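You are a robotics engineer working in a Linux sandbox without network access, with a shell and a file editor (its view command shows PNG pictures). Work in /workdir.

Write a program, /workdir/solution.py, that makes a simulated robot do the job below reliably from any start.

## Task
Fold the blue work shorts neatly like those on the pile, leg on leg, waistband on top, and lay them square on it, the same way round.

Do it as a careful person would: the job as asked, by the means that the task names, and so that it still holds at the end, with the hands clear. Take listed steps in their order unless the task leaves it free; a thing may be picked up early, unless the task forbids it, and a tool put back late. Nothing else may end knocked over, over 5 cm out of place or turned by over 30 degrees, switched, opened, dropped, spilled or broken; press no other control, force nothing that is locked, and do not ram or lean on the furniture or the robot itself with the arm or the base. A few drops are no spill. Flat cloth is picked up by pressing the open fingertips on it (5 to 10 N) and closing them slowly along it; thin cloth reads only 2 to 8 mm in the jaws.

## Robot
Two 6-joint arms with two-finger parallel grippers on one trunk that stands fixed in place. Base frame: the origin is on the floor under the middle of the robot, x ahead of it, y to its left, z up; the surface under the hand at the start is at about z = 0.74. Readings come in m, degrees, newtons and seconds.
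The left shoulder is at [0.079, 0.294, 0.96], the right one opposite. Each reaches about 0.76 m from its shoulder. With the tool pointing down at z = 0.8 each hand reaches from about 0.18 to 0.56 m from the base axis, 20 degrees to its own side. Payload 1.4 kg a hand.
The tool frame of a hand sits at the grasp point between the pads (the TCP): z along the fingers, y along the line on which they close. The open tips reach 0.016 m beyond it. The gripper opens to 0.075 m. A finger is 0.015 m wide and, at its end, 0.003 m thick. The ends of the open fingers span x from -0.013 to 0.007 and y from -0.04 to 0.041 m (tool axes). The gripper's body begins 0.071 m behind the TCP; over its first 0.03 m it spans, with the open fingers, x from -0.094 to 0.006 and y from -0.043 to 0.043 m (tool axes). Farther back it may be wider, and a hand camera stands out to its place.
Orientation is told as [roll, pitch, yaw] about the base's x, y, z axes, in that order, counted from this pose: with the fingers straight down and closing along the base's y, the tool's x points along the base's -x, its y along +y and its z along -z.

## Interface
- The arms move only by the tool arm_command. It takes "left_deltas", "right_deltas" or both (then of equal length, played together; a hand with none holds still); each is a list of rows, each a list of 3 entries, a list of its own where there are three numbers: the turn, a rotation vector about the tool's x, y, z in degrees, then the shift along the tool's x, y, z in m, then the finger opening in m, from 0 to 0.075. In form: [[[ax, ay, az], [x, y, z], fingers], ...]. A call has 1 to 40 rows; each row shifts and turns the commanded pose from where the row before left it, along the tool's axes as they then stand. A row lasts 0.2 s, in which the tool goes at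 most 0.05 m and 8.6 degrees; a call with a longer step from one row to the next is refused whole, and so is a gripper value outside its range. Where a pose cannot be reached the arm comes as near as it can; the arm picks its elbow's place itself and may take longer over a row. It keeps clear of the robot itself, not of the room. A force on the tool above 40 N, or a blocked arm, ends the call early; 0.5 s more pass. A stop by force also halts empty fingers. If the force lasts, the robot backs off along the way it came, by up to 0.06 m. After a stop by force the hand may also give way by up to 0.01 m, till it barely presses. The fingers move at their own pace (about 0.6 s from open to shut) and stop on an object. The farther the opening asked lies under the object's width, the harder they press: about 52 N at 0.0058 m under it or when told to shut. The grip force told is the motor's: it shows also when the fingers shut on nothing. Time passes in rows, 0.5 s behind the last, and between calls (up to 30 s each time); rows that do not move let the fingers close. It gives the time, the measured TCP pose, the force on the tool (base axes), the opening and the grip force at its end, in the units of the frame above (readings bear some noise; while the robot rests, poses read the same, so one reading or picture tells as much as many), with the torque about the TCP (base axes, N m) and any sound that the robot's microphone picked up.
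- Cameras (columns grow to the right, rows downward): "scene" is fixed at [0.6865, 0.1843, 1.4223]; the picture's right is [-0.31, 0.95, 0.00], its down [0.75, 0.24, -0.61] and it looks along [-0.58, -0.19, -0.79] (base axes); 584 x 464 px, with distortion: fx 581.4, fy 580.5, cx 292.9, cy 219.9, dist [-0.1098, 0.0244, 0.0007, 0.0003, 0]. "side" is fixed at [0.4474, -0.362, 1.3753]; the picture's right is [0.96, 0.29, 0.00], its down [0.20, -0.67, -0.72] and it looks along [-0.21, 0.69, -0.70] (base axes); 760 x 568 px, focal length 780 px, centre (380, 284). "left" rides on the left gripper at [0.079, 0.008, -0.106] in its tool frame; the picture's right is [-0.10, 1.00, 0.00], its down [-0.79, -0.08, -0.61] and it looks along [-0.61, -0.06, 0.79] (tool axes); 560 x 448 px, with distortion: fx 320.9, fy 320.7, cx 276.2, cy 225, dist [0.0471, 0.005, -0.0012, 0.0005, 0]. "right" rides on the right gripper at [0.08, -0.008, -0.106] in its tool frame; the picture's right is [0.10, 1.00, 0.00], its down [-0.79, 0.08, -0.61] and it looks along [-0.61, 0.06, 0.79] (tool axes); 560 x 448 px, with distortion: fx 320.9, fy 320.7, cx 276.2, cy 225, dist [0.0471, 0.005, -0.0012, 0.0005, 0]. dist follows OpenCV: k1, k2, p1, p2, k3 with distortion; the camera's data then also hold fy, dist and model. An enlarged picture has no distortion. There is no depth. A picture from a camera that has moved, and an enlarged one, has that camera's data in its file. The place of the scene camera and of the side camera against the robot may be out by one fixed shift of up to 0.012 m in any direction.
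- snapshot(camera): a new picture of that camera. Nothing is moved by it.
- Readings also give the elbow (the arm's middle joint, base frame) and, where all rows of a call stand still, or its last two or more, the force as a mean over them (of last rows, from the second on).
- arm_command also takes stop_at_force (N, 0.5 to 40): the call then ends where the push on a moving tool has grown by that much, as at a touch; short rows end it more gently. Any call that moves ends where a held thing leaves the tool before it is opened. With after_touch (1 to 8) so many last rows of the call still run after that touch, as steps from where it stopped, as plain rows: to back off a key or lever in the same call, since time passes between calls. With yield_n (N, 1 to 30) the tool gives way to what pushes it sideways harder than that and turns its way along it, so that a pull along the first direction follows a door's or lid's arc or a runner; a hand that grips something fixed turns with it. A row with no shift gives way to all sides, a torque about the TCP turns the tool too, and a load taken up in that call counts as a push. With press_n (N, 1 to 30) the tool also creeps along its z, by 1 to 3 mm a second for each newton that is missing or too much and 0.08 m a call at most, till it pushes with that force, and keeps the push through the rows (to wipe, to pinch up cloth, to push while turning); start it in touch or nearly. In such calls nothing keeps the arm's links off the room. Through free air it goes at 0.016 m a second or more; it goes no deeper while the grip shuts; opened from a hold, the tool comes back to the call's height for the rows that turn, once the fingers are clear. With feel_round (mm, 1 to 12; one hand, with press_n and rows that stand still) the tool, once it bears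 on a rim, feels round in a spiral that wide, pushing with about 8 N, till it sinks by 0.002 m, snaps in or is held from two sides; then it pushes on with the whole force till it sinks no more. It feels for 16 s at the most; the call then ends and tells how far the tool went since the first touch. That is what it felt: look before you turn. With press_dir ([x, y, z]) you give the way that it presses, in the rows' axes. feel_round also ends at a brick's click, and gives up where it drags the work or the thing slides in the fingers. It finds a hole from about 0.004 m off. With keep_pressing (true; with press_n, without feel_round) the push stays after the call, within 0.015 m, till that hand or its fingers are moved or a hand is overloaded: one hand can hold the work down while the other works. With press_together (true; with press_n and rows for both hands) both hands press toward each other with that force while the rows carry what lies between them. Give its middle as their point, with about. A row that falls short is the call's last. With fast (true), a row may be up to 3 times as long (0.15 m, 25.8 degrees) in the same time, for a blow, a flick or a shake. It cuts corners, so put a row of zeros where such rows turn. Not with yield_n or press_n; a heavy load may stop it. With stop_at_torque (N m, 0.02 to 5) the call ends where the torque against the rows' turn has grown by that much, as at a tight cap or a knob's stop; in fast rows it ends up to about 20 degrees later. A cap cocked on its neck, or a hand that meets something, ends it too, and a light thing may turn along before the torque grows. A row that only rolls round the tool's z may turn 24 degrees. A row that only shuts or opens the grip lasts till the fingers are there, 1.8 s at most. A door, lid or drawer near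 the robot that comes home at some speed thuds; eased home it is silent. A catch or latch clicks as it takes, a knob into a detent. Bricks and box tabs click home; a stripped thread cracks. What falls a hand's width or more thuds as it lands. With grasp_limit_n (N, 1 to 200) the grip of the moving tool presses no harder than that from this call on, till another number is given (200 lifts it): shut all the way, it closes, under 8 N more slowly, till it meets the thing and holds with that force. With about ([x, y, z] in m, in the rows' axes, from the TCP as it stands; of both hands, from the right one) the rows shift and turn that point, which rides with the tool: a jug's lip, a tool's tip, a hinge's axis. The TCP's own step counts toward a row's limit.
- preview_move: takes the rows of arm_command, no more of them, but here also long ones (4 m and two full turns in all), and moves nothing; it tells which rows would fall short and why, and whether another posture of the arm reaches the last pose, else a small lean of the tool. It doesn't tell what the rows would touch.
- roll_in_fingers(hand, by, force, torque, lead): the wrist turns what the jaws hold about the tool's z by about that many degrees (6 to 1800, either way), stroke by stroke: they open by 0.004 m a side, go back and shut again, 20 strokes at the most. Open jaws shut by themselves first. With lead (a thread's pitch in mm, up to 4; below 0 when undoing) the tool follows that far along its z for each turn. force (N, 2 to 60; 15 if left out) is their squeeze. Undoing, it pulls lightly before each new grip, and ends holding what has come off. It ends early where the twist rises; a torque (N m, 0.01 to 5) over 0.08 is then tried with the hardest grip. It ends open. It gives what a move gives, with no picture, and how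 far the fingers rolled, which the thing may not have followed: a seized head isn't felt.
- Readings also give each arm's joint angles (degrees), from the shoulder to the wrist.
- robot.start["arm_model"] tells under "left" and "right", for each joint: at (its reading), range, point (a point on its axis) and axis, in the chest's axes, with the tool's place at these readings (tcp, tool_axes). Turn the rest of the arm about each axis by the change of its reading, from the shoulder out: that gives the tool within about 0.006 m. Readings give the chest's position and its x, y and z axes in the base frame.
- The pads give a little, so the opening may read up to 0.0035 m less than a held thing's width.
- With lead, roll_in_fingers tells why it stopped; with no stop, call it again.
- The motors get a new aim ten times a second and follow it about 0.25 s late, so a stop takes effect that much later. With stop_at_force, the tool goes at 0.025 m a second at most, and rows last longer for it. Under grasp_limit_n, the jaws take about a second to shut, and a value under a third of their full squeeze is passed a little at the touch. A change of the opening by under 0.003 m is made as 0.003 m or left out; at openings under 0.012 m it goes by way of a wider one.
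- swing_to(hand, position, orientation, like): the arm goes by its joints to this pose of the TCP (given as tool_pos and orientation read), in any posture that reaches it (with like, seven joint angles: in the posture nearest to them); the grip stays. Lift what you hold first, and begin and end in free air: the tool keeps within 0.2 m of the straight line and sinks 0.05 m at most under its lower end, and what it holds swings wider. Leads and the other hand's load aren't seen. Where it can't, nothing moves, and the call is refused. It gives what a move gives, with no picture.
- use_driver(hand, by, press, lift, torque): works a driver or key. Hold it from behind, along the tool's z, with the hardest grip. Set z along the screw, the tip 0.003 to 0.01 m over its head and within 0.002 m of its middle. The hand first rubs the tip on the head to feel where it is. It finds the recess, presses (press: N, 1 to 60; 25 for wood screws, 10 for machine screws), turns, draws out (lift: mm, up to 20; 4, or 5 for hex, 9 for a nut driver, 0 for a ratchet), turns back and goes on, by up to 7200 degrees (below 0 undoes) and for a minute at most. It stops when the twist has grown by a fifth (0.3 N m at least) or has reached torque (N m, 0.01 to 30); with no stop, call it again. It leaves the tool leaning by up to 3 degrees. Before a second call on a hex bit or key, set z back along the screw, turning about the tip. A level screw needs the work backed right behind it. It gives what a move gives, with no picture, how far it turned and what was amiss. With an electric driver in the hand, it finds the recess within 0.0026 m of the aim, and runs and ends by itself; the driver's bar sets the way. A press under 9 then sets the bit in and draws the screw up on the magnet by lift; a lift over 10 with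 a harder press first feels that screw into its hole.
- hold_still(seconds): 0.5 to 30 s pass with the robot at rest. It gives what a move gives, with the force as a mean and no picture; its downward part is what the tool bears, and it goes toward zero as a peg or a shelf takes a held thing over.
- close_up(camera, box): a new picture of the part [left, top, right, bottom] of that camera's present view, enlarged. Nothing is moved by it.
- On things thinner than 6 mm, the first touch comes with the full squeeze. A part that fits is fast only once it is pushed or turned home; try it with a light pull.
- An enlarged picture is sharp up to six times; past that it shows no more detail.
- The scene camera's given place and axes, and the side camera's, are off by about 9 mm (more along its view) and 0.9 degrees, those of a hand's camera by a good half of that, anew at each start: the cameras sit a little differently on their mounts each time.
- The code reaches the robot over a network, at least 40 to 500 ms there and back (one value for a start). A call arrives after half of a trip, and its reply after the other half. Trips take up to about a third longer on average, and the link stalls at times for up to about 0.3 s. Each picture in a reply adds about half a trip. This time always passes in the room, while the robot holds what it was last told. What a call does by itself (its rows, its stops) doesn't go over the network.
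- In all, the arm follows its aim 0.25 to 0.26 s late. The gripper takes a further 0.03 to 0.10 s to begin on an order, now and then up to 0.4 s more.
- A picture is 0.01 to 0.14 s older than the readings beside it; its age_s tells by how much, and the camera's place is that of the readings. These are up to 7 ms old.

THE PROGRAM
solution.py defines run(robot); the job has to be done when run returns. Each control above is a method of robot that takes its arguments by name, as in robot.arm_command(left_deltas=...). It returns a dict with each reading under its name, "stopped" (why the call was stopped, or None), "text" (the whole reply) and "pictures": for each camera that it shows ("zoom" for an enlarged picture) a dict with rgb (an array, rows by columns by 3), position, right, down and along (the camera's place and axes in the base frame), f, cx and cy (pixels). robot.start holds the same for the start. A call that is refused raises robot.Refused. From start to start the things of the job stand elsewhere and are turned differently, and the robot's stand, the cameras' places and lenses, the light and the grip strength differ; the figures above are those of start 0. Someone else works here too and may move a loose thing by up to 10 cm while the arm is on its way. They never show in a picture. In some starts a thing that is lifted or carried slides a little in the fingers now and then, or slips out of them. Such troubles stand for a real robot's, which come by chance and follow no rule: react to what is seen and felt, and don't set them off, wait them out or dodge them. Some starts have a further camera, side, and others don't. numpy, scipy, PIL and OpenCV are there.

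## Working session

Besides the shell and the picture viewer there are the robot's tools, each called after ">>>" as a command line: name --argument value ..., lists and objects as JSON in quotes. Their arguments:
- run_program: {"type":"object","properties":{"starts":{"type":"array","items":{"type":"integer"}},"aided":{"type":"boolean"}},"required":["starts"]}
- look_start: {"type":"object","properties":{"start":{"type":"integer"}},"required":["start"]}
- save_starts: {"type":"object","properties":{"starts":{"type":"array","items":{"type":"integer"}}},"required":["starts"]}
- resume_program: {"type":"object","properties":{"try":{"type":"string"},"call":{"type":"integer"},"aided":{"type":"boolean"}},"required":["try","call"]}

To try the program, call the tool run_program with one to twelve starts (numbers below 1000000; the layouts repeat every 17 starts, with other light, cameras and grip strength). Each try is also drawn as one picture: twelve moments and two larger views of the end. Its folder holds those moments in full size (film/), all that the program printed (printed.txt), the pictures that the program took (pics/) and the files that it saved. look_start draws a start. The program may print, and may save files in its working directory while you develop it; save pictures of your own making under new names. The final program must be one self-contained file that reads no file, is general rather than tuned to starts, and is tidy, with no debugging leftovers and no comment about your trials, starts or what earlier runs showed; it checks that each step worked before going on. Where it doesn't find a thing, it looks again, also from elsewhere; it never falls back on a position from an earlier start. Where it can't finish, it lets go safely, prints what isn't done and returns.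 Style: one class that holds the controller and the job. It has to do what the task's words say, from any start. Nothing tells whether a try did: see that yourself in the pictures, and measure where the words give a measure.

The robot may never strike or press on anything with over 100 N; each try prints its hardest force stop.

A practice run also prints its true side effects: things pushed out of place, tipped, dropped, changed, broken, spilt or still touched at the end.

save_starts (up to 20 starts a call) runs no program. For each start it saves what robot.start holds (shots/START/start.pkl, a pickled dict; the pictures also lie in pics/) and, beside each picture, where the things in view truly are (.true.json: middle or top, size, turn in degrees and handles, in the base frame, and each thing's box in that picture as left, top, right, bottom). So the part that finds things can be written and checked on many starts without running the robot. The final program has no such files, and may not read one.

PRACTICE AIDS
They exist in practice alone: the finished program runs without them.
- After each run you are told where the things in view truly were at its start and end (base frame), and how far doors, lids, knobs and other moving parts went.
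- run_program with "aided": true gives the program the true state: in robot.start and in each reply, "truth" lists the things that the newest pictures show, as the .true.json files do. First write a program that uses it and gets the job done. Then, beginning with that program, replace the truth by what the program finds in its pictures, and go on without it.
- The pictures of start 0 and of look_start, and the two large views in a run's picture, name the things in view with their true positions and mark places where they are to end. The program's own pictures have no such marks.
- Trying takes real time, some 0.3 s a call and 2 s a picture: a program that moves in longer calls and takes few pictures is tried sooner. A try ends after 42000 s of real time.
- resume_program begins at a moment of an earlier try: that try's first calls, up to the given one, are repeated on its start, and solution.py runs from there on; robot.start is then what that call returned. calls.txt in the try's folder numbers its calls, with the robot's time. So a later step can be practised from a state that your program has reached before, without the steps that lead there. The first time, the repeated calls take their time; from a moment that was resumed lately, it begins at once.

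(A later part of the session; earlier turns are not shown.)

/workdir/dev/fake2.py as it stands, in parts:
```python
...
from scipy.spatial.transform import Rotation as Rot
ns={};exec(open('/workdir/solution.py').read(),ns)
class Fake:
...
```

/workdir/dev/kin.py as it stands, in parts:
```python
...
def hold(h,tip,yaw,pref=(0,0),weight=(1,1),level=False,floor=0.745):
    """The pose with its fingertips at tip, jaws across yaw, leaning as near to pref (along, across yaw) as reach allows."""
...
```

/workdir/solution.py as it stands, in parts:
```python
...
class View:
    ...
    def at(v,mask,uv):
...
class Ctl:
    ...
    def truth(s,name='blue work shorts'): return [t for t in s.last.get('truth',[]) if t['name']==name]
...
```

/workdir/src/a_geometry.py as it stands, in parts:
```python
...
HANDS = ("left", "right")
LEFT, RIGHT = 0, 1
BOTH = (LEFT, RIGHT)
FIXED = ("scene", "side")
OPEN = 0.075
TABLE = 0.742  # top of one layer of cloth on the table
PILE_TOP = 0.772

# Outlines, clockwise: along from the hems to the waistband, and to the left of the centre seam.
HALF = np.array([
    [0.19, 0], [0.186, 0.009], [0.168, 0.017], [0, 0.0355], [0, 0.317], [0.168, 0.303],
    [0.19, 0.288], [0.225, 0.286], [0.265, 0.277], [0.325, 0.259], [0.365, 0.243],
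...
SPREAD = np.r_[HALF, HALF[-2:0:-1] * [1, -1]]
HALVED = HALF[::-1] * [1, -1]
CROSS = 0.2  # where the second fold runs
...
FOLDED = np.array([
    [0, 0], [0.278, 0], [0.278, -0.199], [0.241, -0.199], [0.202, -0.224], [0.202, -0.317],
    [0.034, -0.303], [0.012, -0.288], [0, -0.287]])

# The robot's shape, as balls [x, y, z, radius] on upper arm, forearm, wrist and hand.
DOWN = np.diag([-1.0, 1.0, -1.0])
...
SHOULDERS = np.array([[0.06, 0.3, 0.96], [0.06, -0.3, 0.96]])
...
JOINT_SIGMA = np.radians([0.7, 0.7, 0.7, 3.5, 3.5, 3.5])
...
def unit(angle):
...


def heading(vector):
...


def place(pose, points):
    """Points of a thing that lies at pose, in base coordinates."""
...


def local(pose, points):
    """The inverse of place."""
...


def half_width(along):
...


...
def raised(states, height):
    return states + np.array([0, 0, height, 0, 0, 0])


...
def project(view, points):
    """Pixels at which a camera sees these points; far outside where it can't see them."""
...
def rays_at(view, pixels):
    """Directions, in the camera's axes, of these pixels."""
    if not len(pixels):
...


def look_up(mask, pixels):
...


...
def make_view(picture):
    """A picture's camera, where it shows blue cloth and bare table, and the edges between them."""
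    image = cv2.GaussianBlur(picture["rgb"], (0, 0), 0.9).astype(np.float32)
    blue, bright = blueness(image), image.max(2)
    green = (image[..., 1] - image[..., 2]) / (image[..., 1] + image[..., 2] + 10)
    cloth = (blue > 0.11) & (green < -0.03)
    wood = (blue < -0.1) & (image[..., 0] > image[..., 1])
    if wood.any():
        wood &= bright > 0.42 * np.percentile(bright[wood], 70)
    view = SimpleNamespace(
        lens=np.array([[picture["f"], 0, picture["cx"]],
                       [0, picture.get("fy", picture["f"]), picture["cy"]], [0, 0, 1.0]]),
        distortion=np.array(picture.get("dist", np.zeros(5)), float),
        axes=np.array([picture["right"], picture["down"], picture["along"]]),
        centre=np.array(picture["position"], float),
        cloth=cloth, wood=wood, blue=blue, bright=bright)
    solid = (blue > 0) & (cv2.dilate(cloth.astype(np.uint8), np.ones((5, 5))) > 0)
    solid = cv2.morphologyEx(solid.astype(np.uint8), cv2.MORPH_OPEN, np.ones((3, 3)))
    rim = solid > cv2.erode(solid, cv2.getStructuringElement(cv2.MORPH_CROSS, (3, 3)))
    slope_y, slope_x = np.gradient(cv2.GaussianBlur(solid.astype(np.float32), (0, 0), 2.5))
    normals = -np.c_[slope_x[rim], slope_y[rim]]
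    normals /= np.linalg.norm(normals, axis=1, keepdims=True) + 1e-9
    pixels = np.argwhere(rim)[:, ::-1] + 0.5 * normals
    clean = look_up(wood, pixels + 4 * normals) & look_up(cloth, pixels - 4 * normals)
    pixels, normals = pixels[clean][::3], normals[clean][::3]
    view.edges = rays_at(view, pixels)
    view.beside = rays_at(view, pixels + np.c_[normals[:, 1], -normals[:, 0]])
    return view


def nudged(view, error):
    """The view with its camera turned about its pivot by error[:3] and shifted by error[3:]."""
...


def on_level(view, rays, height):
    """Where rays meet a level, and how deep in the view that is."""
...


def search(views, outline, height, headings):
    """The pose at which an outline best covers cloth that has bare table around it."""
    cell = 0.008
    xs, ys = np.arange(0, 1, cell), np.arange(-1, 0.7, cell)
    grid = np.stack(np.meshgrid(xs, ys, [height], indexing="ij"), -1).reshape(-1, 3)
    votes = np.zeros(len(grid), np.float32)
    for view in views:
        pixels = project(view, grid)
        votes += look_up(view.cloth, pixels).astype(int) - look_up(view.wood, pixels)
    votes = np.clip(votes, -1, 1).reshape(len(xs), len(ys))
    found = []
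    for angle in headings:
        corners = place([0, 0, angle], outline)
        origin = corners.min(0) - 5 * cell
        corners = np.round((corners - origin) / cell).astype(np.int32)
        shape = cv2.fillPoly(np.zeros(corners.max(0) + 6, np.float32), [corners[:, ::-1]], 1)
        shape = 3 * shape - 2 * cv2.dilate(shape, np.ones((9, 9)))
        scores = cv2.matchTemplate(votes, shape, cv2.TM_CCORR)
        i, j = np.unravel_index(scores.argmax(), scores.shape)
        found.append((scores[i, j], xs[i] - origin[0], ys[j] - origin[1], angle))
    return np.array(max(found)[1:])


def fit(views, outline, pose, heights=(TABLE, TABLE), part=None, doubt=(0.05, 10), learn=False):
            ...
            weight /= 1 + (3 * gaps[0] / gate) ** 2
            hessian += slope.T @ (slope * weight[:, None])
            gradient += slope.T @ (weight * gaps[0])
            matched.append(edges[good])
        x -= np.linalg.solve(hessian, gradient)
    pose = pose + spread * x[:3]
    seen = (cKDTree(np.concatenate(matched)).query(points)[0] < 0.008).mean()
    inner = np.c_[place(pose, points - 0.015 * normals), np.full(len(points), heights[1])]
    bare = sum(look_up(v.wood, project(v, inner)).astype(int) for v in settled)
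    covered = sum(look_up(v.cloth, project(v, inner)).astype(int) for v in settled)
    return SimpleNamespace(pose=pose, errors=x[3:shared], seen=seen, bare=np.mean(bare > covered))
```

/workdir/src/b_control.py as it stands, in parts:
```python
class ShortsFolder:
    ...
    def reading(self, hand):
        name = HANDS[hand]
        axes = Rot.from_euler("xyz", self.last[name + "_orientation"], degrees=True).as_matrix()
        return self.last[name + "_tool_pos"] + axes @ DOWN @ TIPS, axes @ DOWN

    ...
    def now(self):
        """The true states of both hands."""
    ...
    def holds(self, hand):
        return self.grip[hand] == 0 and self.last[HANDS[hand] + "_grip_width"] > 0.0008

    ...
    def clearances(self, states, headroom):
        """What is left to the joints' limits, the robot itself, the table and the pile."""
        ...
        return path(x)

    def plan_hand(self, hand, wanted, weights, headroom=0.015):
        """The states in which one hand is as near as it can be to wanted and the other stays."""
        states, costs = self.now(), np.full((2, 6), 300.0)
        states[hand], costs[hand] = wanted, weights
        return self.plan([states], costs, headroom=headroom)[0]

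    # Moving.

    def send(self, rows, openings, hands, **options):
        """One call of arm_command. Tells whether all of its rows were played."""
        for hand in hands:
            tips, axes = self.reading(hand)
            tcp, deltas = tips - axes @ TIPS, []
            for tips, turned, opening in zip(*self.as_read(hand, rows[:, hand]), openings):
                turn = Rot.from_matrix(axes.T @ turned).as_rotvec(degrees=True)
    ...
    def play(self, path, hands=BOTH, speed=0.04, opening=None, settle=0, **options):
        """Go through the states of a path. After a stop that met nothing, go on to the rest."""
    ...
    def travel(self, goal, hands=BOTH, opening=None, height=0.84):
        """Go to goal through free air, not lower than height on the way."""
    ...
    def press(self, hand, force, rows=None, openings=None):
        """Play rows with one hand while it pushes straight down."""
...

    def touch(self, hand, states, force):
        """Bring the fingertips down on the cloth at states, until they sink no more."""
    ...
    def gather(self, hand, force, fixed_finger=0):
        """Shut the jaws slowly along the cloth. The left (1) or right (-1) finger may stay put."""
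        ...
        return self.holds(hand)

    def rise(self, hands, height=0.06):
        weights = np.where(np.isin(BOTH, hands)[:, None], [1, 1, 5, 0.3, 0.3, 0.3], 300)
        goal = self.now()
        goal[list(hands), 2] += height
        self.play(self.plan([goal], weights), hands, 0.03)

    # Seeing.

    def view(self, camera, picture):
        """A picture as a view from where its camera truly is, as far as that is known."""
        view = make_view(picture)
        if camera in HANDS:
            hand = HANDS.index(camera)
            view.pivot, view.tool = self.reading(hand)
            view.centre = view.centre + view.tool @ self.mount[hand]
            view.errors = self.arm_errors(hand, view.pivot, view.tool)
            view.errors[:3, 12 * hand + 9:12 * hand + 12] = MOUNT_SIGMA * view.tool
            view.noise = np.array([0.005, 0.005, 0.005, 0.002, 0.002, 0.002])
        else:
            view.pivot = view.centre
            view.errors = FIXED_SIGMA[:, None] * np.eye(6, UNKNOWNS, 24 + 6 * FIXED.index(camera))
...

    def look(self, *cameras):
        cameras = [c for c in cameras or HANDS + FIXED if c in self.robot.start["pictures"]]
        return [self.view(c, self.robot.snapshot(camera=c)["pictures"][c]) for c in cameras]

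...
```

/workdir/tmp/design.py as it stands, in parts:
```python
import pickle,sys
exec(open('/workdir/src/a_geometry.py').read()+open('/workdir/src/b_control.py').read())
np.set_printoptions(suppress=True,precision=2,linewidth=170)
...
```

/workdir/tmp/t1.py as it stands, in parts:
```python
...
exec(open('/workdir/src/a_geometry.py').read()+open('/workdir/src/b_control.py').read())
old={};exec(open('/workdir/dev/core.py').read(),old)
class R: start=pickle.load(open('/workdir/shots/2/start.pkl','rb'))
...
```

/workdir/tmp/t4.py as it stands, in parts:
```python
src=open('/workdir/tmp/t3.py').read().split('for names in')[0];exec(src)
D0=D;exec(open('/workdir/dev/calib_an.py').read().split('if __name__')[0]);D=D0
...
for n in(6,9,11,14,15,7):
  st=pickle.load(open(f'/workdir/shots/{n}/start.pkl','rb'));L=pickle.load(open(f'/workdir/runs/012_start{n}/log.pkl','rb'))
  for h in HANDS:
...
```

```bash
cd /workdir && python3 - <<'E'
import re
a=open('src/a_geometry.py').read()
a=a.replace('''    bare = sum(look_up(v.wood, project(v, inner)).astype(int) for v in settled)
    covered = sum(look_up(v.cloth, project(v, inner)).astype(int) for v in settled)
    return SimpleNamespace(pose=pose, errors=x[3:shared], seen=seen, bare=np.mean(bare > covered))
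''','''    bare = max(look_up(view.wood, project(view, inner)).mean() for view in settled)
    return SimpleNamespace(pose=pose, errors=x[3:shared], seen=seen, bare=bare)


def without(view, points):
    """The view without the edges whose rays pass near these points."""
    rays = view.edges @ view.axes
    rays /= np.linalg.norm(rays, axis=1, keepdims=True)
    passing = np.linalg.norm(np.cross(rays[:, None], points - view.centre), axis=-1)
    keep = passing.min(1, initial=1) > 0.045
    view.edges, view.beside = view.edges[keep], view.beside[keep]
    return view


def towed(pose, point, shift):
    """Where a folded pair comes to lie when one point of it is pulled by a small shift."""
    here = place(pose, point)
    lever = here - place(pose, FOLDED_MIDDLE)
    turn = (lever[0] * shift[1] - lever[1] * shift[0]) / (lever @ lever + 0.01)
    angle = pose[2] + np.degrees(turn)
    return np.r_[here + shift - place([0, 0, angle], point), angle]
''')
a=a.replace('''# The robot's shape''','''FOLDED_MIDDLE = np.array([0.12, -0.14])

# States of both hands from which the table is first looked at.
SURVEY = np.array([
    [[0.31, 0.28, 0.93, 34, -27, -15], [0.34, -0.27, 1.04, 100, -28, 5]],
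    [[0.28, 0.02, 0.96, 45, -19, 6], [0.34, -0.46, 0.96, 49, 14, 30]],
    [[0.30, 0.02, 0.92, -94, 19, 0], [0.30, -0.42, 1.0, -60, 0, 12]],
    [[0.32, 0.45, 0.95, -32, -12, 20], [0.32, 0.0, 0.93, -48, 15, 10]],
    [[0.43, 0.37, 1.0, -78, 8, 24], [0.37, -0.38, 0.98, 49, 10, 30]]])
# The way of a held edge over the centre seam: across and up, in shares of its distance from it.
ARC = np.array([[0.62, 0.62], [0.35, 0.86], [0.03, 1], [-0.17, 0.88], [-0.45, 0.66],
                [-0.74, 0.43], [-0.92, 0.23], [-0.99, 0.07]])
# The way of the held cross fold down to the pile: along it from its near edge, and above it.
LAY = np.array([[0.32, 0.265], [0.27, 0.22], [0.22, 0.17], [0.16, 0.12], [0.105, 0.072],
                [0.062, 0.04], [0.03, 0.02]])

# The robot's shape''').replace("[0, -0.287]])\n\nFOLDED_MIDDLE","[0, -0.287]])\nFOLDED_MIDDLE")
open('src/a_geometry.py','w').write(a)
b=open('src/b_control.py').read()
b=b.replace('''        view = make_view(picture)
''','''        view = make_view(picture)
        view.camera = camera
''')
open('src/b_control.py','w').write(b)
E
cat > src/c_job.py <<'E'
    def find(self, outline, pose, part=None, heights=(TABLE, TABLE)):
        """Where a thing lies now. If it isn't near pose, look for it from other places."""
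        views = self.look()
        found = fit(views, outline, pose, heights, part)
        for states in SURVEY[::-1]:
            if found.seen > 0.3 and found.bare < 0.12:
                return found.pose
            free = [hand for hand in BOTH if not self.holds(hand)]
            self.travel(self.plan_hands(free, states, [1, 1, 1, 0.2, 0.2, 0.2]), free, height=0.9)
            views = views[-4:] + self.look()
            guess = search(views, outline, heights[1], pose[2] + np.arange(-30, 31, 5))
            found = max((fit(views, outline, start, heights, part) for start in (pose, guess)),
                        key=lambda result: result.seen - 2 * result.bare)
        raise RuntimeError("the shorts or the pile don't lie as they should")

    def look_at(self, hands, spots, yaws):
        """Take the hands' cameras to where they look down on these spots."""
        wanted = self.now()
        for hand, spot, yaw in zip(hands, spots, yaws):
            wanted[hand] = [*(spot - 0.04 * unit(yaw)), 1.0, yaw, 0, -5]
        goal = self.plan_hands(hands, wanted, [0.6, 0.6, 1.5, 0.1, 0.2, 0.15])
        self.travel(goal, hands, OPEN, 0.87)

    def survey(self):
        """Find the shorts and the pile, and measure the errors of arms and cameras by them."""
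        for _ in range(3):
            self.bias[:], self.mount[:], views = 0, 0, []
            for states in SURVEY:
                self.travel(states, opening=OPEN, height=0.9)
                views += self.look(*HANDS)
            views += self.look(*FIXED)
            for hand in BOTH:
                own = [view for view in views if view.camera == HANDS[hand]]
                shifts = [shift for shift in map(self.mount_shift, own) if shift is not None]
                self.mount[hand] = np.median(shifts, axis=0) if shifts else 0
                for view in own:
                    view.centre = view.centre + view.tool @ self.mount[hand]
            guess = search(views, SPREAD, TABLE, np.arange(-30, 31, 5))
            found = fit(views, SPREAD, guess, doubt=(0.08, 10), learn=True)
            if found.seen > 0.7 and found.bare < 0.1:
                self.bias = found.errors
                views = [nudged(view, view.errors @ self.bias) for view in views]
                self.pile = self.find_pile(views, found.pose)
                return found.pose
        raise RuntimeError("no spread shorts were found")

    def find_pile(self, views, shorts):
        beside = place(shorts, SPREAD)[:, 1].min()
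        guess = search(views, FOLDED, PILE_TOP, np.arange(-20, 21, 5), beside)
        return fit(views, FOLDED, guess, PILE_EDGES).pose

    # Taking hold.

    def aim(self, hand, pose, spot, yaw, opening, finger, lean=25):
        """The states for a pinch whose finger that stays put is as near to spot as it can be."""
        states = self.now()
        states[hand, 3] = pose[2] + yaw
        for _ in range(2):
            middle = place(pose, spot) - finger * opening / 2 * unit(states[hand, 3] + 90)
            states[hand] = [*middle, TABLE, pose[2] + yaw, 0, lean]
            states = self.plan_hands([hand], states, [8, 8, 300, 0.3, 100, 0.15], 0.035)
        return states

    def finger_spot(self, hand, states, pose, opening, finger):
        return local(pose, states[hand, :2] + finger * opening / 2 * unit(states[hand, 3] + 90))

    def take(self, hand, pose, part, spot, yaw, opening):
        """Pinch up the spread shorts with the right finger at spot; gives the spot it holds."""
        for attempt in range(4):
            states = self.aim(hand, pose, spot, yaw, opening, -1)
            states[hand, 2] += 0.05
            self.travel(states, [hand], opening, 0.83)
            found = fit(self.look(), SPREAD, pose, part=part, doubt=(0.01, 2))
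            if found.bare < 0.15:
                self.touch(hand, self.aim(hand, found.pose, spot, yaw, opening, -1), 7 + attempt)
                held = self.finger_spot(hand, self.now(), found.pose, opening, -1)
                if self.gather(hand, 7 + attempt, -1):
                    return held
                self.play([self.now()], [hand], opening=opening)
                opening = min(opening + 0.01, OPEN)
            self.rise([hand], 0.12)
            pose = self.find(SPREAD, pose, part)
        raise RuntimeError("the " + HANDS[hand] + " hand gets no hold of the shorts")

    def take_hem(self, pose):
        """The right hand takes the left leg's outer corner, after sliding it into reach."""
        def corner(points):
            return (points[:, 0] < 0.12) & (points[:, 1] > 0.22)

        opening = self.HEM_OPENING
        spot = np.array([opening + 0.005, 0.297])
        for _ in range(3):
            states = self.aim(RIGHT, pose, spot, 72, opening, -1)
            short = spot[1] - self.finger_spot(RIGHT, states, pose, opening, -1)[1]
            if short < 0.015:
                break
            self.travel(raised(states, 0.03 * np.c_[[0, 1]]), [RIGHT], 0.04, 0.83)
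            self.touch(RIGHT, states, 4)
            slide = (short + 0.03) * unit(pose[2] - 95)
            goal = self.now()
            goal[RIGHT, :2] += slide
            goal = self.plan_hands([RIGHT], goal, [8, 8, 300, 0.3, 100, 0.3], 0.03)
            self.press(RIGHT, 4, np.linspace(self.now(), goal, int(short / 0.012) + 4))
            self.play([goal], [RIGHT], settle=1)
            self.rise([RIGHT], 0.12)
            pose = self.find(SPREAD, pose + np.r_[0.8 * slide, 0], corner)
        return self.take(RIGHT, pose, corner, spot, 72, opening)

    def take_waist(self, pose, hem):
        """The right hand makes room and draws the shorts near; the left takes the waist's edge."""
        def waist(points):
            return (points[:, 0] > 0.3) & (points[:, 1] > -0.05)

        along, opening = self.WAIST_SPOT, self.WAIST_OPENING
        spot = np.array([along, half_width(along) + 0.011 - opening])
        draw = np.clip(np.linalg.norm(place(pose, spot) - SHOULDERS[LEFT, :2]) - 0.63, 0, 0.06)
        pose = pose - np.r_[draw * unit(pose[2]), 0]
        wanted = self.now()
        wanted[LEFT] = [*place(pose, spot), TABLE, pose[2] - 15, 0, 30]
        wanted[RIGHT, :3] = *place(pose, [hem[0] + 0.005, 0.21]), TABLE + 0.05
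        goal = self.plan([wanted], [[8, 8, 300, 0.3, 100, 0.3], [3, 0.8, 3, 0.1, 0.2, 0.1]],
                         headroom=0.035)[0]
        self.rise([RIGHT], 0.02)
        self.play([goal], [RIGHT], 0.025)
        self.keep_hold([RIGHT])
        pose = self.find(SPREAD, pose, waist)
        return pose, self.take(LEFT, pose, waist, spot, self.WAIST_YAW, opening)

    def keep_hold(self, hands):
        if not all(self.holds(hand) for hand in hands):
            raise RuntimeError("the cloth has slipped out of the fingers")

    # The first fold.

    def arc(self, base, held, start):
        """The path on which the hands take the held edge over to the other side of base."""
        share = np.linspace(0, 1, len(ARC))
        wanted = np.zeros((len(ARC), 2, 6))
        for hand, (along, across) in enumerate(held):
            wanted[:, hand, :2] = place(base, np.c_[along + 0 * share, across * ARC[:, 0]])
            wanted[:, hand, 2] = TABLE + across * ARC[:, 1]
            wanted[:, hand, 3] = start[hand, 3] + (base[2] - start[hand, 3]) * share
            wanted[:, hand, 4] = 30 * share
            wanted[:, hand, 5] = start[hand, 5] * (1 - share * (hand == RIGHT))
        weights = np.tile([2, 1.5, 2, 0.12, 0.1, 0.08], (len(ARC), 2, 1))
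        weights[-2:] = [8, 8, 8, 0.2, 0.2, 0.08]
        return self.plan(wanted, weights, [1, 1, 1, 0.3, 0.3, 0.3])

    def find_base(self, base, doubt):
        """Where the right half lies while the hands hold up the left one."""
        seam = np.c_[place(base, [[0.48, 0], [0, 0.035]]), [TABLE, TABLE]]
        sheet = np.linspace(*np.linspace(seam, self.now()[:, :3], 7)[1:].swapaxes(0, 1), 12)
        views = [without(view, sheet.reshape(-1, 3)) for view in self.look()]
        return fit(views, SPREAD, base, part=lambda points: points[:, 1] < -0.01, doubt=doubt).pose

    def fold_leg_on_leg(self, pose):
        """Fold the left half over on the right one; gives the pose of the halved shorts."""
        nearest = max(0.195, pose[0] - 0.055)
        hem = self.take_hem(pose)
        pose, waist = self.take_waist(pose, hem)
        held, start = np.array([waist, hem]), self.now()

        def stretch(base):
            return np.linalg.norm(place(base, waist * [1, -1]) - SHOULDERS[LEFT, :2])

        goal = np.array([nearest, max(pose[1], 0.04 + 0.35 * pose[1]), 0])
        while stretch(goal) > 0.67 and goal[2] < 30:
            goal[2] += 1
        for _ in range(3):
            here, there = self.now(), self.arc(goal, held, start)[0]
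            between = here + (there - here) * [0.15, 0.15, 0.55, 0.4, 0.4, 0.4]
            weights = np.array([300, 1, 300])[:, None, None] * [1, 1, 1, 0.2, 0.2, 0.2]
            self.play(self.plan([here, between, there], weights, 0.1)[1:], speed=0.03, settle=1)
            self.keep_hold(BOTH)
            base = self.find_base(goal - [0, 0.01, 0.2 * goal[2]], (0.03, 6))
            if stretch(base) < 0.7:
                break
            goal[2] += 6
        self.play(self.arc(base, held, start)[1:5], speed=0.03, settle=1)
        self.keep_hold(BOTH)
        base = self.find_base(base, (0.015, 3))
        self.play(self.arc(base, held, start)[5:], speed=0.025, settle=1)
        self.play([self.now()], opening=0.05, settle=1)
        self.rise(BOTH, 0.07)
        return self.find_halved(base)

    def find_halved(self, pose):
        spots = place(pose, [[0.33, 0], [0.15, -0.25]])
        self.look_at(BOTH, spots, [pose[2] - 70, pose[2]])
        return self.find(HALVED, pose, heights=HALVED_EDGES)

    def smooth_edge(self, pose):
        """The left hand holds the fold down while the right one strokes the top layer outward."""
        for i, along in enumerate(self.STROKES):
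            edge = half_width(along)
            spots = place(pose, [[CROSS + 0.02, -0.035], [along, 0.135 - edge]])
            wanted = [[*spots[0], TABLE, pose[2] - 80, 0, 30], [*spots[1], TABLE, pose[2] - 90, 0, -10]]
            weights = np.array([[8, 8, 300, 0.2, 100, 0.2], [8, 2, 300, 0.3, 100, 0.15]])
            if i:
                wanted[LEFT], weights[LEFT] = self.now()[LEFT], 300
            states = self.plan([wanted], weights, headroom=0.035)[0]
            self.travel(raised(states, 0.03), [RIGHT] if i else BOTH, OPEN, 0.8 if i else 0.84)
            if not i:
                self.touch(LEFT, states, 5)
            self.touch(RIGHT, states, 2)
            stroke = np.array([self.now()] * 5)
            length = edge + 0.045 + local(pose, stroke[0, RIGHT])[1]
            stroke[:, RIGHT, :2] += np.outer([0, 0.05, 0.35, 0.7, 1], length * unit(pose[2] - 90))
            stroke[:, RIGHT, 1] = np.maximum(stroke[:, RIGHT, 1], self.pile[1] + 0.035)
            stroke[:, RIGHT, 2] += self.STROKE_GAP
            stroke = self.plan(stroke, [[300] * 6, [8, 2, 300, 0.3, 100, 0.15]], 0.3)
            if self.STROKE_GAP:
                self.play(stroke, [RIGHT], 0.02)
            else:
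                self.press(RIGHT, 1, np.linspace(self.now(), stroke[-1], 10))
            self.rise([RIGHT], 0.06)
        self.rise([LEFT], 0.06)
        return self.find_halved(pose)

    # The second fold.

    def take_across(self, pose):
        """Pinch up both layers at both ends of the second fold; gives the spots held."""
        for attempt in range(3):
            spots = place(pose, [[CROSS, -0.028], [CROSS, 0.032 - half_width(CROSS)]])
            wanted = np.c_[spots, [[TABLE + 0.003, pose[2] - 90, 0, lean] for lean in (35, 0)]]
            states = self.plan([wanted], [20, 20, 300, 1, 100, 0.2], headroom=0.035)[0]
            self.travel(raised(states, 0.04), opening=OPEN)
            if fit(self.look(), HALVED, pose, HALVED_EDGES, doubt=(0.005, 1)).bare < 0.15:
                for hand in BOTH:
                    self.touch(hand, states, 7 + attempt)
                held = local(pose, self.now())
                if all(self.gather(hand, 7 + attempt) for hand in (RIGHT, LEFT)):
                    return held
                self.play([self.now()], opening=OPEN, settle=1)
                self.rise(BOTH)
            pose = self.find_halved(pose)
        raise RuntimeError("the hands get no hold of the halved shorts")

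    def lay_states(self, pose, held, start):
        """The states along LAY for a pair that is to lie at pose."""
        wanted = np.zeros((len(LAY), 2, 6))
        for hand in BOTH:
            wanted[:, hand, :2] = place(pose, np.c_[LAY[:, 0], np.full(len(LAY), held[hand, 1])])
            wanted[:, hand, 2] = PILE_TOP + LAY[:, 1]
            wanted[:, hand, 3] = pose[2] - 90
            wanted[:, hand, 4] = np.linspace(0, self.LAY_LEAN, len(LAY))
            wanted[:, hand, 5] = start[hand, 5]
        return wanted

    def landing(self, held, start):
        """The pose nearest to the pile's that both hands reach, and the tow from there to it."""
        pose, grip = self.pile, [LAY[-1, 0], held[RIGHT, 1]]
        step = 0.015 * unit(self.pile[2] + self.TOW)
        for steps in range(16):
            wanted = self.lay_states(pose, held, start)[-1:]
            states = self.plan(wanted, [10, 10, 10, 0.15, 0.15, 0.15])
            if np.abs(states - wanted)[..., :3].max() < 0.007:
                break
            pose = towed(pose, grip, -step)
        return pose, steps * step

    def carry_path(self, pose, held):
        """Up from the table, over the pile, and down toward the robot, with the fold kept taut."""
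        start = self.now()
        span = np.linalg.norm(start[LEFT, :3] - start[RIGHT, :3]) - 0.002

        def taut(states):
            line = states[..., RIGHT, :3] - states[..., LEFT, :3]
            slack = np.linalg.norm(line, axis=-1, keepdims=True) - span
            twist = states[..., 3] - heading(line)[..., None]
            return np.concatenate([3000 * slack, [0.2, 0.5] * twist], -1)

        lay = self.lay_states(pose, held, start)
        up = start + (lay[0] - start) * np.array([0, 0, 0.03, 0.12, 0.3, 0.55, 0.8])[:, None, None]
        up[..., 2] = start[:, 2] + np.outer([0, 0.25, 0.5, 0.75, 1, 1.05, 1.05], (lay[0] - start)[:, 2])
        wanted = np.r_[up, lay]
        weights = np.tile([0.4, 0.4, 10, 0, 0.12, 0.15], (len(wanted), 2, 1))
        weights[0], weights[-1, :, :2] = 300, 10
        smooth = np.tile([1.5, 1.5, 3, 0.5, 0.5, 0.5], (len(wanted) - 1, 2, 1))
        smooth[len(up):, :, :2] = np.linspace(2, 6, len(lay) - 1)[:, None, None]
        path = self.plan(wanted, weights, smooth, taut)
        return path[1:len(up) + 1], path[len(up) + 1:]

    def look_at_pile(self):
        self.look_at([RIGHT], [place(self.pile, FOLDED_MIDDLE)], [self.pile[2] - 70])

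    def fold_onto_pile(self, pose):
        self.look_at_pile()
        self.pile = self.find(FOLDED, self.pile, heights=PILE_EDGES)
        held = self.take_across(pose)
        pose, tow = self.landing(held, self.now())
        carry, lay = self.carry_path(pose, held)
        self.play(carry, speed=0.035, settle=3)
        self.keep_hold(BOTH)
        self.play(lay, speed=0.025, settle=1)
        self.let_go([LEFT])
        if tow.any():
            goal = self.now()
            goal[RIGHT, :2] = place(self.pile, [LAY[-1, 0], held[RIGHT, 1]])
            goal[RIGHT, 3] = self.pile[2] - 90
            self.play(self.plan_hands([RIGHT], goal, [10, 10, 10, 0.2, 0.2, 0.2])[None], [RIGHT],
                      0.015, settle=1)
        self.let_go([RIGHT])

    def let_go(self, hands):
        self.play([self.now()], hands, opening=0.06, settle=1)
        self.rise(hands, 0.07)

    def run(self):
        try:
            pose = self.fold_leg_on_leg(self.survey())
            self.fold_onto_pile(self.smooth_edge(pose))
            self.travel(self.plan_hands([LEFT], SURVEY[-1], 1), [LEFT], OPEN, 0.88)
            self.look_at_pile()
            self.look()
        except (RuntimeError, self.robot.Refused) as trouble:
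            print("Not done:", trouble)

    HEM_OPENING = 0.06
    WAIST_SPOT, WAIST_OPENING, WAIST_YAW = 0.43, 0.045, -20
    STROKES, STROKE_GAP = (0.33, 0.2), 0.004
    LAY_LEAN, TOW = 20, -120


def run(robot):
    ShortsFolder(robot).run()
E
python3 - <<'E'
a=open('/workdir/src/a_geometry.py').read()
a=a.replace("PILE_TOP = 0.772\n","PILE_TOP = 0.772\n# Heights at which a camera sees a thing's outline: on the near side, and on the far side.\nHALVED_EDGES = (0.743, 0.748)\nPILE_EDGES = (0.744, 0.767)\n")
a=a.replace("def search(views, outline, height, headings):","def search(views, outline, height, headings, leftmost=0.7):").replace("np.arange(-1, 0.7, cell)","np.arange(-1.1, leftmost + 0.08, cell)")
a=a.replace('''    return states + np.array([0, 0, height, 0, 0, 0])''','''    return states + height * np.array([0, 0, 1, 0, 0, 0])''')
open('/workdir/src/a_geometry.py','w').write(a)
b=open('/workdir/src/b_control.py').read()
i=b.index("    def plan_hand(");j=b.index("    # Moving.")
b=b[:i]+'''    def plan_hands(self, hands, wanted, weights, headroom=0.015):
        """The states in which these hands are as near to wanted as they can be; others stay."""
        moving = np.isin(BOTH, hands)[:, None]
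        wanted = np.where(moving, wanted, self.now())
        return self.plan([wanted], np.where(moving, weights, 300), headroom=headroom)[0]

'''+b[j:]
i=b.index("    def rise(");j=b.index("    # Seeing.")
b=b[:i]+'''    def rise(self, hands, height=0.06):
        path = raised(self.now(), height * np.outer([0.3, 1], np.isin(BOTH, hands))[..., None])
        weights = np.where(np.isin(BOTH, hands)[:, None], [1, 1, 5, 0.3, 0.3, 0.3], 300)
        self.play(self.plan(path, weights), hands, 0.03)

'''+b[j:]
open('/workdir/src/b_control.py','w').write(b)
E
cat > dev/spy.py <<'E'


# ---- development wrapper
import pickle, sys, time
np.set_printoptions(suppress=True, precision=3, linewidth=200)
SKIP = {'send', 'play', 'travel', 'press', 'look', 'call', '<listcomp>', '<genexpr>', 'inner', 'look_at', 'after'}
def where(n=2):
    f = sys._getframe(1); out = []
    while f and len(out) < n:
        if f.f_code.co_name not in SKIP: out.append('%s:%d' % (f.f_code.co_name, f.f_lineno % 1000))
        f = f.f_back
    return '<'.join(out)
class Spy:
    def __init__(s, robot):
        s.r = robot; s.start = robot.start; s.Refused = robot.Refused; s.n = 0; s.log = []; s.f = open('log.txt', 'w'); s.t0 = time.time(); s.truth = {}
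        s.note(robot.start)
    def note(s, o):
        for i, t in enumerate(o.get('truth') or []): s.truth[t['name'] + ('_top' if 'folded' in t['name'] and t['centre'][2] > 0.757 else '')] = t
    def say(s, *a): print(*a, file=s.f, flush=True)
    def arm_command(s, **kw):
        o = s.r.arm_command(**kw); s.n += 1; s.c.last = o; S = s.c.now()
        s.say('#%d %s t=%.0f w=%.0f' % (s.n, where(), o['time_s'], time.time() - s.t0), *['| %s %s %s F%s w%.4f' % (h[0], S[k, :3], S[k, 3:].round(0), np.round(o[h + '_wrist_force']), o[h + '_grip_width']) for k, h in enumerate(HANDS) if h + '_deltas' in kw], o['stopped'] or '')
        for l in o['text'].split('\n'):
            if 'of reach' in l or 'sound' in l: s.say('    !', l[:250])
        return o
    def snapshot(s, camera):
        o = s.r.snapshot(camera=camera); s.n += 1; s.note(o)
        s.log.append(dict(n=s.n, cam=camera, tag=where(), pic=o['pictures'][camera], read={k: v for k, v in s.c.last.items() if k != 'pictures'}, truth=list(s.truth.values()), bias=s.c.bias.copy(), mount=s.c.mount.copy(), pile=s.c.pile))
        return o
    def shorts(s):
        t = s.truth.get('blue work shorts')
        if not t: return ''
        K = np.array(t['own_corners']); a = heading(K[2, :2] - K[1, :2]) - heading(np.array([0.48, 0.118])); b = np.r_[K[1, :2] - place([0, 0, a], [0, -0.317]), a]
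        return 'true base %s corners %s neck %s top %.3f' % (b, ' '.join(str(local(b, k)) for k in K[[0, 3]]), local(b, t['neck']), t['top_z'])
    def pile(s):
        t = s.truth.get('folded blue shorts_top')
        if t: a = t['yaw'] + 90; return np.r_[t['centre'][:2] - place([0, 0, a], [0.139, -0.1585]), a]
    def packet(s):
        t, p = s.truth.get('blue work shorts'), s.pile()
        if t and p is not None: return 'hems %s waist %s neck %s box %s top %.3f' % tuple([' '.join(str(np.round(1000 * local(p, k)).astype(int)) for k in K) for K in (t['own_corners'][:2], t['own_corners'][2:], [t['neck']], t['corners'])] + [t['top_z']])
_fit = fit
def run(robot):
    global fit
    spy = Spy(robot); c = spy.c = ShortsFolder(spy)
    if hasattr(robot, 'attach'): robot.attach(c)
    st = robot.start; key = tuple(np.round(st['pictures']['scene']['position'], 4)) + (st['pictures']['scene']['rgb'].mean(),)
    V = VARS[min(VARS, key=lambda k: np.abs(np.array(k) - key).sum())] if VARS else {}
    spy.say('variant', V); vars(c).update(V)
    def fit(views, outline, pose, *a, **kw):
        r = _fit(views, outline, pose, *a, **kw)
        spy.say('    fit@%d %s' % (spy.n, where()), r.pose, 'from', np.array(pose), 'seen %.2f bare %.2f |' % (r.seen, r.bare), spy.pile() if outline is FOLDED else spy.shorts()); return r
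    def watch(name, cams=()):
        f = getattr(c, name)
        def inner(*a, **kw):
            if cams and name == 'let_go': c.look(*cams)
            r = f(*a, **kw)
            if name in ('take', 'take_across', 'landing'): spy.say('    ', name, r)
            if name == 'survey': spy.say('    joints', np.degrees(c.bias[:24].reshape(2, 12)[:, :6] * JOINT_SIGMA).round(1).tolist(), 'mount', (1000 * c.mount).round(1).tolist())
            if cams and name != 'let_go': c.look(*cams)
            return r
        setattr(c, name, inner)
    for name in ('take', 'take_across', 'landing', 'survey'): watch(name)
    for name, cams in WATCH: watch(name, cams)
    _plan = c.plan
    def plan(wanted, weights, *a, **kw):
        S = _plan(wanted, weights, *a, **kw); M = c.clearances(S, kw.get('headroom', 0.015))
        if M.min() < 0.011: spy.say('    tight', where(3), np.unravel_index(M.argmin(), M.shape), '%.3f' % M.min())
        return S
    c.plan = plan
    try: c.run()
    finally:
        pickle.dump(spy.log, open('log.pkl', 'wb')); spy.say('END', spy.packet()); print(V, 't=%.0f' % c.last['time_s'], spy.packet()); fit = _fit
E
cat > dev/build.py <<'E'
import pickle,numpy as np,glob
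def fp(st): return tuple(float(x) for x in np.round(st['pictures']['scene']['position'],4))+(round(float(st['pictures']['scene']['rgb'].mean()),1),)
def source(): return ''.join(open(f).read() for f in sorted(glob.glob('/workdir/src/*.py')))
def build(V={},watch=(),extra=''):
    VARS={fp(pickle.load(open(f'/workdir/shots/{n}/start.pkl','rb'))):v for n,v in V.items()}
    open('/workdir/solution.py','w').write(source()+open('/workdir/dev/spy.py').read()+extra+f'VARS={VARS}\nWATCH={list(watch)}\n')
def final(): open('/workdir/solution.py','w').write(source())
E
cat > dev/fake3.py <<'E'
"""dry run with drawn pictures, scripted cloth and false joint offsets"""
import sys,pickle,json,glob,os,time
sys.path.insert(0,'/workdir/dev');from mk import PILE
src=open('/workdir/solution.py').read();ns={};exec(compile(src,'solution','exec'),ns);globals().update({k:v for k,v in ns.items() if k[0]!='_'})
class Fake:
    class Refused(Exception): pass
    def __init__(s,n):
        s.start=pickle.load(open(f'/workdir/shots/{n}/start.pkl','rb'));s.o=dict(s.start,text='',stopped=None);m=n%17;rng=np.random.default_rng(n)
        s.pose=np.array([.245 if m in(9,10,13) else .295 if m==6 else .195,.04 if m==8 else -.01 if m in(2,3,11,15,16) else -.06 if m in(12,14) else -.11 if m in(1,4,13) else .09,0])
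        a=rng.uniform(-6,6);s.pile=np.r_[np.array(PILE[m])-place([0,0,a],[.139,-.158]),a];s.shape=SPREAD.copy()
        s.t=ShortsFolder(s);s.t.bias=rng.normal(size=36)*0.8;s.packet=None;s.err=[]
    def attach(s,c):
        s.c=c
        def hook(name,f):
            g=getattr(c,name)
            def inner(*a,**k): f(*a);return g(*a,**k)
            setattr(c,name,inner)
        def base(b,d):
            if d[0]>0.02: s.pose=np.array(b)+[.005,-.008,-1]
            s.shape=HALVED
        hook('find_base',base)
        def find(o,p,part=None,*a):
            if part is not None and part.__name__=='corner': s.shape=SPREAD.copy();s.shape[4:6]+=p[:2]-s.pose[:2]
            if part is not None and part.__name__=='waist': s.pose=np.array(p)
        hook('find',find)
        def lay(*a): s.shape=None
        hook('let_go',lay)
    def arm_command(s,left_deltas=None,right_deltas=None,**kw):
        o=dict(s.o);n=0
        for h,rows in(('left',left_deltas),('right',right_deltas)):
            if rows is None: continue
            p=np.array(o[h+'_tool_pos']);R=Rot.from_euler('xyz',o[h+'_orientation'],degrees=True).as_matrix()@DOWN;n=len(rows);assert 1<=n<=40
            for a,d,g in rows:
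                assert np.linalg.norm(d)<=0.05 and np.linalg.norm(a)<=8.6 and 0<=g<=0.075,(h,a,d,g)
                p=p+R@d;R=R@Rot.from_rotvec(a,degrees=True).as_matrix()
            o[h+'_tool_pos']=p.tolist();o[h+'_orientation']=Rot.from_matrix(R@DOWN).as_euler('xyz',degrees=True).tolist();o[h+'_grip_width']=max(g,0.004)
            if 'press_n' in kw:
                k=HANDS.index(h);s.t.last=s.c.last=o;s.err.append((s.t.now()-s.c.now())[k]);o[h+'_tool_pos'][2]+=0.744-s.t.now()[k,2]
        o['time_s']+=0.2*n+0.5;s.o=s.t.last=o;return o
    def snapshot(s,camera):
        p=dict(s.start['pictures'][camera])
        if camera in HANDS:
            R0,R=(Rot.from_euler('xyz',o[camera+'_orientation'],degrees=True).as_matrix() for o in(s.start,s.o));T=R@R0.T
            for k in('right','down','along'): p[k]=T@p[k]
            p['position']=np.array(s.o[camera+'_tool_pos'])+T@(np.array(p['position'])-s.start[camera+'_tool_pos'])
        im=np.zeros_like(p['rgb'])+np.uint8([200,150,100]);p['rgb']=im[:8,:8];v=s.t.view(camera,p);H,W=im.shape[:2]
        rays=rays_at(v,np.indices((W,H)).T.reshape(-1,2).astype(float));down=(rays@v.axes)[:,2]<-0.05
        def hit(poly,pose,z):
            M=cv2.fillPoly(np.zeros((1001,1001),np.uint8),[np.round((poly+.5)*1000)[:,::-1].astype(np.int32)],1)>0
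            return (look_up(M,(local(pose,on_level(v,rays,z)[0])[:,::-1]+.5)*1000)&down).reshape(H,W)
        if s.shape is not None: im[hit(s.shape,s.pose,TABLE)]=(70,90,135)
        for z in(.744,.755,.767): im[hit(FOLDED,s.pile,z)]=(70,90,135)
        im[(on_level(v,rays,.85)[0][:,0]<0.15).reshape(H,W)&(v.centre[2]>.85)|~down.reshape(H,W)]=70
        if camera in HANDS: im[200:,:200]=im[200:,360:]=im[330:]=200
        p['rgb']=im;return dict(pictures={camera:p})
os.chdir('/workdir/tmp')
for n in sys.argv[1:]:
    t=time.time();f=Fake(int(n));ns['run'](f)
    print(n,'cpu %.0f'%(time.time()-t),'tip err',np.abs(np.array(f.err or [[0]*6])).max(0)*[1e3,1e3,1e3,1,1,1],'pile err',f.c.pile-f.pile if f.c.pile is not None else None)
    print(''.join(l[:190].rstrip()+'\n' for l in open('log.txt') if (len(sys.argv)==2 or 'tight' in l or 'landing' in l)),end='')
E
python3 -c "import sys;sys.path.insert(0,'dev');from build import *;build()" && OMP_NUM_THREADS=1 python3 dev/fake3.py 4 2>&1 | sed 's/ F\[[^]]*\]//g; s/ w=[0-9]*//' | cut -c1-170
```

```text
{} t=132 None
4 cpu 19 tip err [3.678 7.03  1.578 0.648 0.3   0.118] pile err [-0.     0.005  0.006]
variant {}
#1 arm_command:964<survey:644 t=5 | l [0.31 0.28 0.93] [ 34. -27. -15.] w0.0750 | r [ 0.34 -0.27  1.04] [100. -28.   5.] w0.0750
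    tight plan:9<survey:644<run:927 (np.int64(8), np.int64(13)) -0.002
#4 arm_command:964<survey:644 t=8 | l [0.28 0.02 0.96] [ 45. -19.   6.] w0.0750 | r [ 0.34  -0.459  0.959] [49. 14. 30.] w0.0750
    tight plan:9<survey:644<run:927 (np.int64(0), np.int64(13)) -0.001
#7 arm_command:964<survey:644 t=14 | l [0.3  0.02 0.92] [-94.  19.  -0.] w0.0750 | r [ 0.3  -0.42  1.  ] [-60.  -0.  12.] w0.0750
#10 arm_command:964<survey:644 t=18 | l [0.32 0.45 0.95] [-32. -12.  20.] w0.0750 | r [0.32 0.   0.93] [-48.  15.  10.] w0.0750
#13 arm_command:964<survey:644 t=22 | l [0.43 0.37 1.  ] [-78.   8.  24.] w0.0750 | r [ 0.37 -0.38  0.98] [49. 10. 30.] w0.0750
    fit@17 fit:993<survey:654 [ 0.195 -0.106  0.052] from [ 0.172 -0.088 -5.   ] seen 1.00 bare 0.00 |
    fit@17 fit:993<find_pile:665 [ 0.253 -0.468  5.401] from [ 0.24  -0.472 10.   ] seen 0.94 bare 0.01 | None
    joints [[-0.1, 0.5, -0.1, -3.7, 0.0, -1.6], [0.2, -0.6, -0.1, -4.2, 3.0, -0.4]] mount [[0.0, 0.0, 0.0], [0.0, 0.0, 0.0]]
#18 arm_command:964<take:687 t=27 | r [0.231 0.201 0.792] [72.  0. 25.] w0.0600
    fit@22 fit:993<take:688 [ 0.195 -0.105  0.026] from [ 0.195 -0.106  0.052] seen 1.00 bare 0.00 |
#23 arm_command:964<touch:549 t=28 | r [0.231 0.201 0.75 ] [72.  0. 25.] w0.0600
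#24 arm_command:964<touch:552 t=29 | r [0.231 0.201 0.742] [72.  0. 25.] w0.0600
#25 arm_command:964<touch:552 t=30 | r [0.231 0.201 0.742] [72.  0. 25.] w0.0600
#26 arm_command:964<gather:566 t=33 | r [0.257 0.193 0.742] [72.  0. 25.] w0.0040
     take [0.065 0.297]
#27 arm_command:964<rise:573 t=34 | r [0.257 0.193 0.762] [72.  0. 25.] w0.0040
#28 arm_command:964<take_waist:739 t=35 | r [0.264 0.098 0.792] [72. -0. 35.] w0.0040
    fit@32 fit:993<find:619 [ 0.194 -0.102 -0.031] from [ 0.195 -0.106  0.052] seen 1.00 bare 0.00 |
#33 arm_command:964<take:687 t=38 | l [0.632 0.093 0.792] [-20.  -0.  32.] w0.0450
    fit@37 fit:993<take:688 [ 0.195 -0.101 -0.047] from [ 0.194 -0.102 -0.031] seen 1.00 bare 0.00 |
#38 arm_command:964<touch:549 t=40 | l [0.633 0.093 0.75 ] [-20.  -0.  32.] w0.0450
#39 arm_command:964<touch:552 t=41 | l [0.633 0.093 0.745] [-20.  -0.  32.] w0.0450
#40 arm_command:964<touch:552 t=42 | l [0.633 0.093 0.745] [-20.  -0.  32.] w0.0450
#41 arm_command:964<gather:566 t=44 | l [0.626 0.075 0.745] [-20.  -0.  32.] w0.0040
     take [0.43  0.173]
#42 arm_command:964<fold_leg_on_leg:788 t=46 | l [0.553 0.265 0.849] [-23.  -4.  39.] w0.0040 | r [0.186 0.2   0.926] [72. -0. 35.] w0.0040
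    fit@46 fit:993<find_base:769 [ 0.2   -0.008 16.487] from [ 0.195 -0.006 17.6  ] seen 1.00 bare 0.00 |
#47 arm_command:964<fold_leg_on_leg:794 t=50 | l [0.634 0.039 0.856] [-6.  1. 47.] w0.0040 | r [ 0.3   -0.118  0.938] [40. 17. 15.] w0.0040
    fit@51 fit:993<find_base:769 [ 0.2   -0.009 16.485] from [ 0.2   -0.008 16.487] seen 0.81 bare 0.00 |
#52 arm_command:964<fold_leg_on_leg:797 t=53 | l [ 0.657 -0.049  0.759] [  1. -24.  49.] w0.0040 | r [ 0.346 -0.272  0.763] [16. 30. -0.] w0.0040
#53 arm_command:964<fold_leg_on_leg:798 t=54 | l [ 0.657 -0.049  0.759] [  1. -24.  49.] w0.0500 | r [ 0.346 -0.272  0.763] [16. 30. -0.] w0.0500
#54 arm_command:964<rise:573 t=55 | l [ 0.655 -0.049  0.829] [  1. -24.  49.] w0.0500 | r [ 0.346 -0.272  0.833] [16. 30. -0.] w0.0500
#55 arm_command:964<find_halved:804 t=59 | l [0.476 0.125 0.996] [-55.   7.  15.] w0.0750 | r [ 0.371 -0.218  0.997] [17. -1.  9.] w0.0750
    fit@59 fit:993<find:619 [ 0.2   -0.009 16.63 ] from [ 0.2   -0.009 16.485] seen 1.00 bare 0.00 |
#60 arm_command:964<smooth_edge:817 t=64 | l [0.42  0.02  0.772] [-63.  -0.  30.] w0.0750 | r [ 0.549 -0.037  0.772] [-93.   0. -18.] w0.0750
#61 arm_command:964<touch:549 t=64 | l [0.42 0.02 0.75] [-63.  -0.  30.] w0.0750
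#62 arm_command:964<touch:552 t=66 | l [0.42  0.02  0.744] [-63.  -0.  30.] w0.0750
#63 arm_command:964<touch:552 t=67 | l [0.42  0.02  0.744] [-63.  -0.  30.] w0.0750
#64 arm_command:964<touch:549 t=68 | r [ 0.549 -0.037  0.75 ] [-93.   0. -18.] w0.0750
#65 arm_command:964<touch:552 t=69 | r [ 0.549 -0.037  0.743] [-93.   0. -18.] w0.0750
#66 arm_command:964<touch:552 t=70 | r [ 0.549 -0.037  0.743] [-93.   0. -18.] w0.0750
#67 arm_command:964<smooth_edge:828 t=73 | r [ 0.598 -0.203  0.747] [-105.    0.  -27.] w0.0750
#68 arm_command:964<rise:573 t=74 | r [ 0.597 -0.203  0.807] [-105.    0.  -27.] w0.0750
#69 arm_command:964<smooth_edge:817 t=76 | r [ 0.435 -0.098  0.772] [-73.   0. -10.] w0.0750
#70 arm_command:964<touch:549 t=77 | r [ 0.435 -0.098  0.75 ] [-73.   0. -10.] w0.0750
#71 arm_command:964<touch:552 t=78 | r [ 0.435 -0.098  0.742] [-73.   0. -10.] w0.0750
#72 arm_command:964<touch:552 t=79 | r [ 0.435 -0.098  0.742] [-73.   0. -10.] w0.0750
#73 arm_command:964<smooth_edge:828 t=82 | r [ 0.486 -0.27   0.746] [-73.   0. -10.] w0.0750
#74 arm_command:964<rise:573 t=83 | r [ 0.486 -0.27   0.806] [-73.   0. -10.] w0.0750
#75 arm_command:964<rise:573 t=84 | l [0.42  0.02  0.804] [-63.  -0.  30.] w0.0750
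#76 arm_command:964<find_halved:804 t=89 | l [0.476 0.125 0.996] [-55.   7.  15.] w0.0750 | r [ 0.372 -0.218  0.997] [17. -1.  9.] w0.0750
    fit@80 fit:993<find:619 [ 0.2   -0.009 16.626] from [ 0.2   -0.009 16.63 ] seen 1.00 bare 0.00 |
#81 arm_command:964<look_at_pile:901 t=93 | r [ 0.363 -0.555  0.997] [-65.   5.  13.] w0.0750
    fit@85 fit:993<find:619 [ 0.253 -0.467  5.323] from [ 0.253 -0.468  5.401] seen 0.98 bare 0.00 | None
#86 arm_command:964<take_across:843 t=96 | l [0.399 0.022 0.785] [-73.  -0.  35.] w0.0750 | r [ 0.464 -0.196  0.785] [-73.   0.  -0.] w0.0750
    fit@90 fit:993<take_across:844 [ 0.201 -0.008 16.63 ] from [ 0.2   -0.009 16.626] seen 1.00 bare 0.00 |
#91 arm_command:964<touch:549 t=97 | l [0.399 0.022 0.753] [-73.  -0.  35.] w0.0750
#92 arm_command:964<touch:552 t=99 | l [0.399 0.022 0.743] [-73.  -0.  35.] w0.0750
#93 arm_command:964<touch:552 t=100 | l [0.399 0.022 0.743] [-73.  -0.  35.] w0.0750
#94 arm_command:964<touch:549 t=101 | r [ 0.464 -0.196  0.753] [-73.   0.  -0.] w0.0750
#95 arm_command:964<touch:552 t=102 | r [ 0.464 -0.196  0.743] [-73.   0.  -0.] w0.0750
#96 arm_command:964<touch:552 t=103 | r [ 0.464 -0.196  0.743] [-73.   0.  -0.] w0.0750
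#97 arm_command:964<gather:566 t=106 | r [ 0.464 -0.196  0.743] [-73.   0.  -0.] w0.0040
#98 arm_command:964<gather:566 t=109 | l [0.399 0.022 0.743] [-73.  -0.  35.] w0.0040
     take_across [[ 0.2   -0.028]
 [ 0.2   -0.255]]
     landing (array([ 0.318, -0.368,  0.553]), array([-0.044, -0.095]))
#99 arm_command:964<fold_onto_pile:909 t=114 | l [ 0.515 -0.295  1.036] [-65.  22.  90.] w0.0040 | r [ 0.577 -0.512  1.036] [-79.  37.  18.] w0.0040
#100 arm_command:964<fold_onto_pile:911 t=119 | l [ 0.342 -0.391  0.795] [-91.  51.  68.] w0.0040 | r [ 0.349 -0.617  0.792] [-87.  33.   5.] w0.0040
#101 arm_command:964<let_go:922 t=119 | l [ 0.342 -0.391  0.795] [-91.  51.  68.] w0.0600
#102 arm_command:964<rise:573 t=121 | l [ 0.342 -0.391  0.865] [-91.  51.  68.] w0.0600
#103 arm_command:964<fold_onto_pile:917 t=123 | r [ 0.306 -0.719  0.792] [-85.  33.   5.] w0.0040
#104 arm_command:964<let_go:922 t=124 | r [ 0.306 -0.719  0.792] [-85.  33.   5.] w0.0600
#105 arm_command:964<rise:573 t=125 | r [ 0.306 -0.719  0.862] [-85.  33.   5.] w0.0600
#106 arm_command:964<run:929 t=130 | l [0.43 0.37 1.  ] [-78.   8.  24.] w0.0750
#107 arm_command:964<look_at_pile:901 t=132 | r [ 0.36  -0.552  0.997] [-65.   5.  12.] w0.0750
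END None
```

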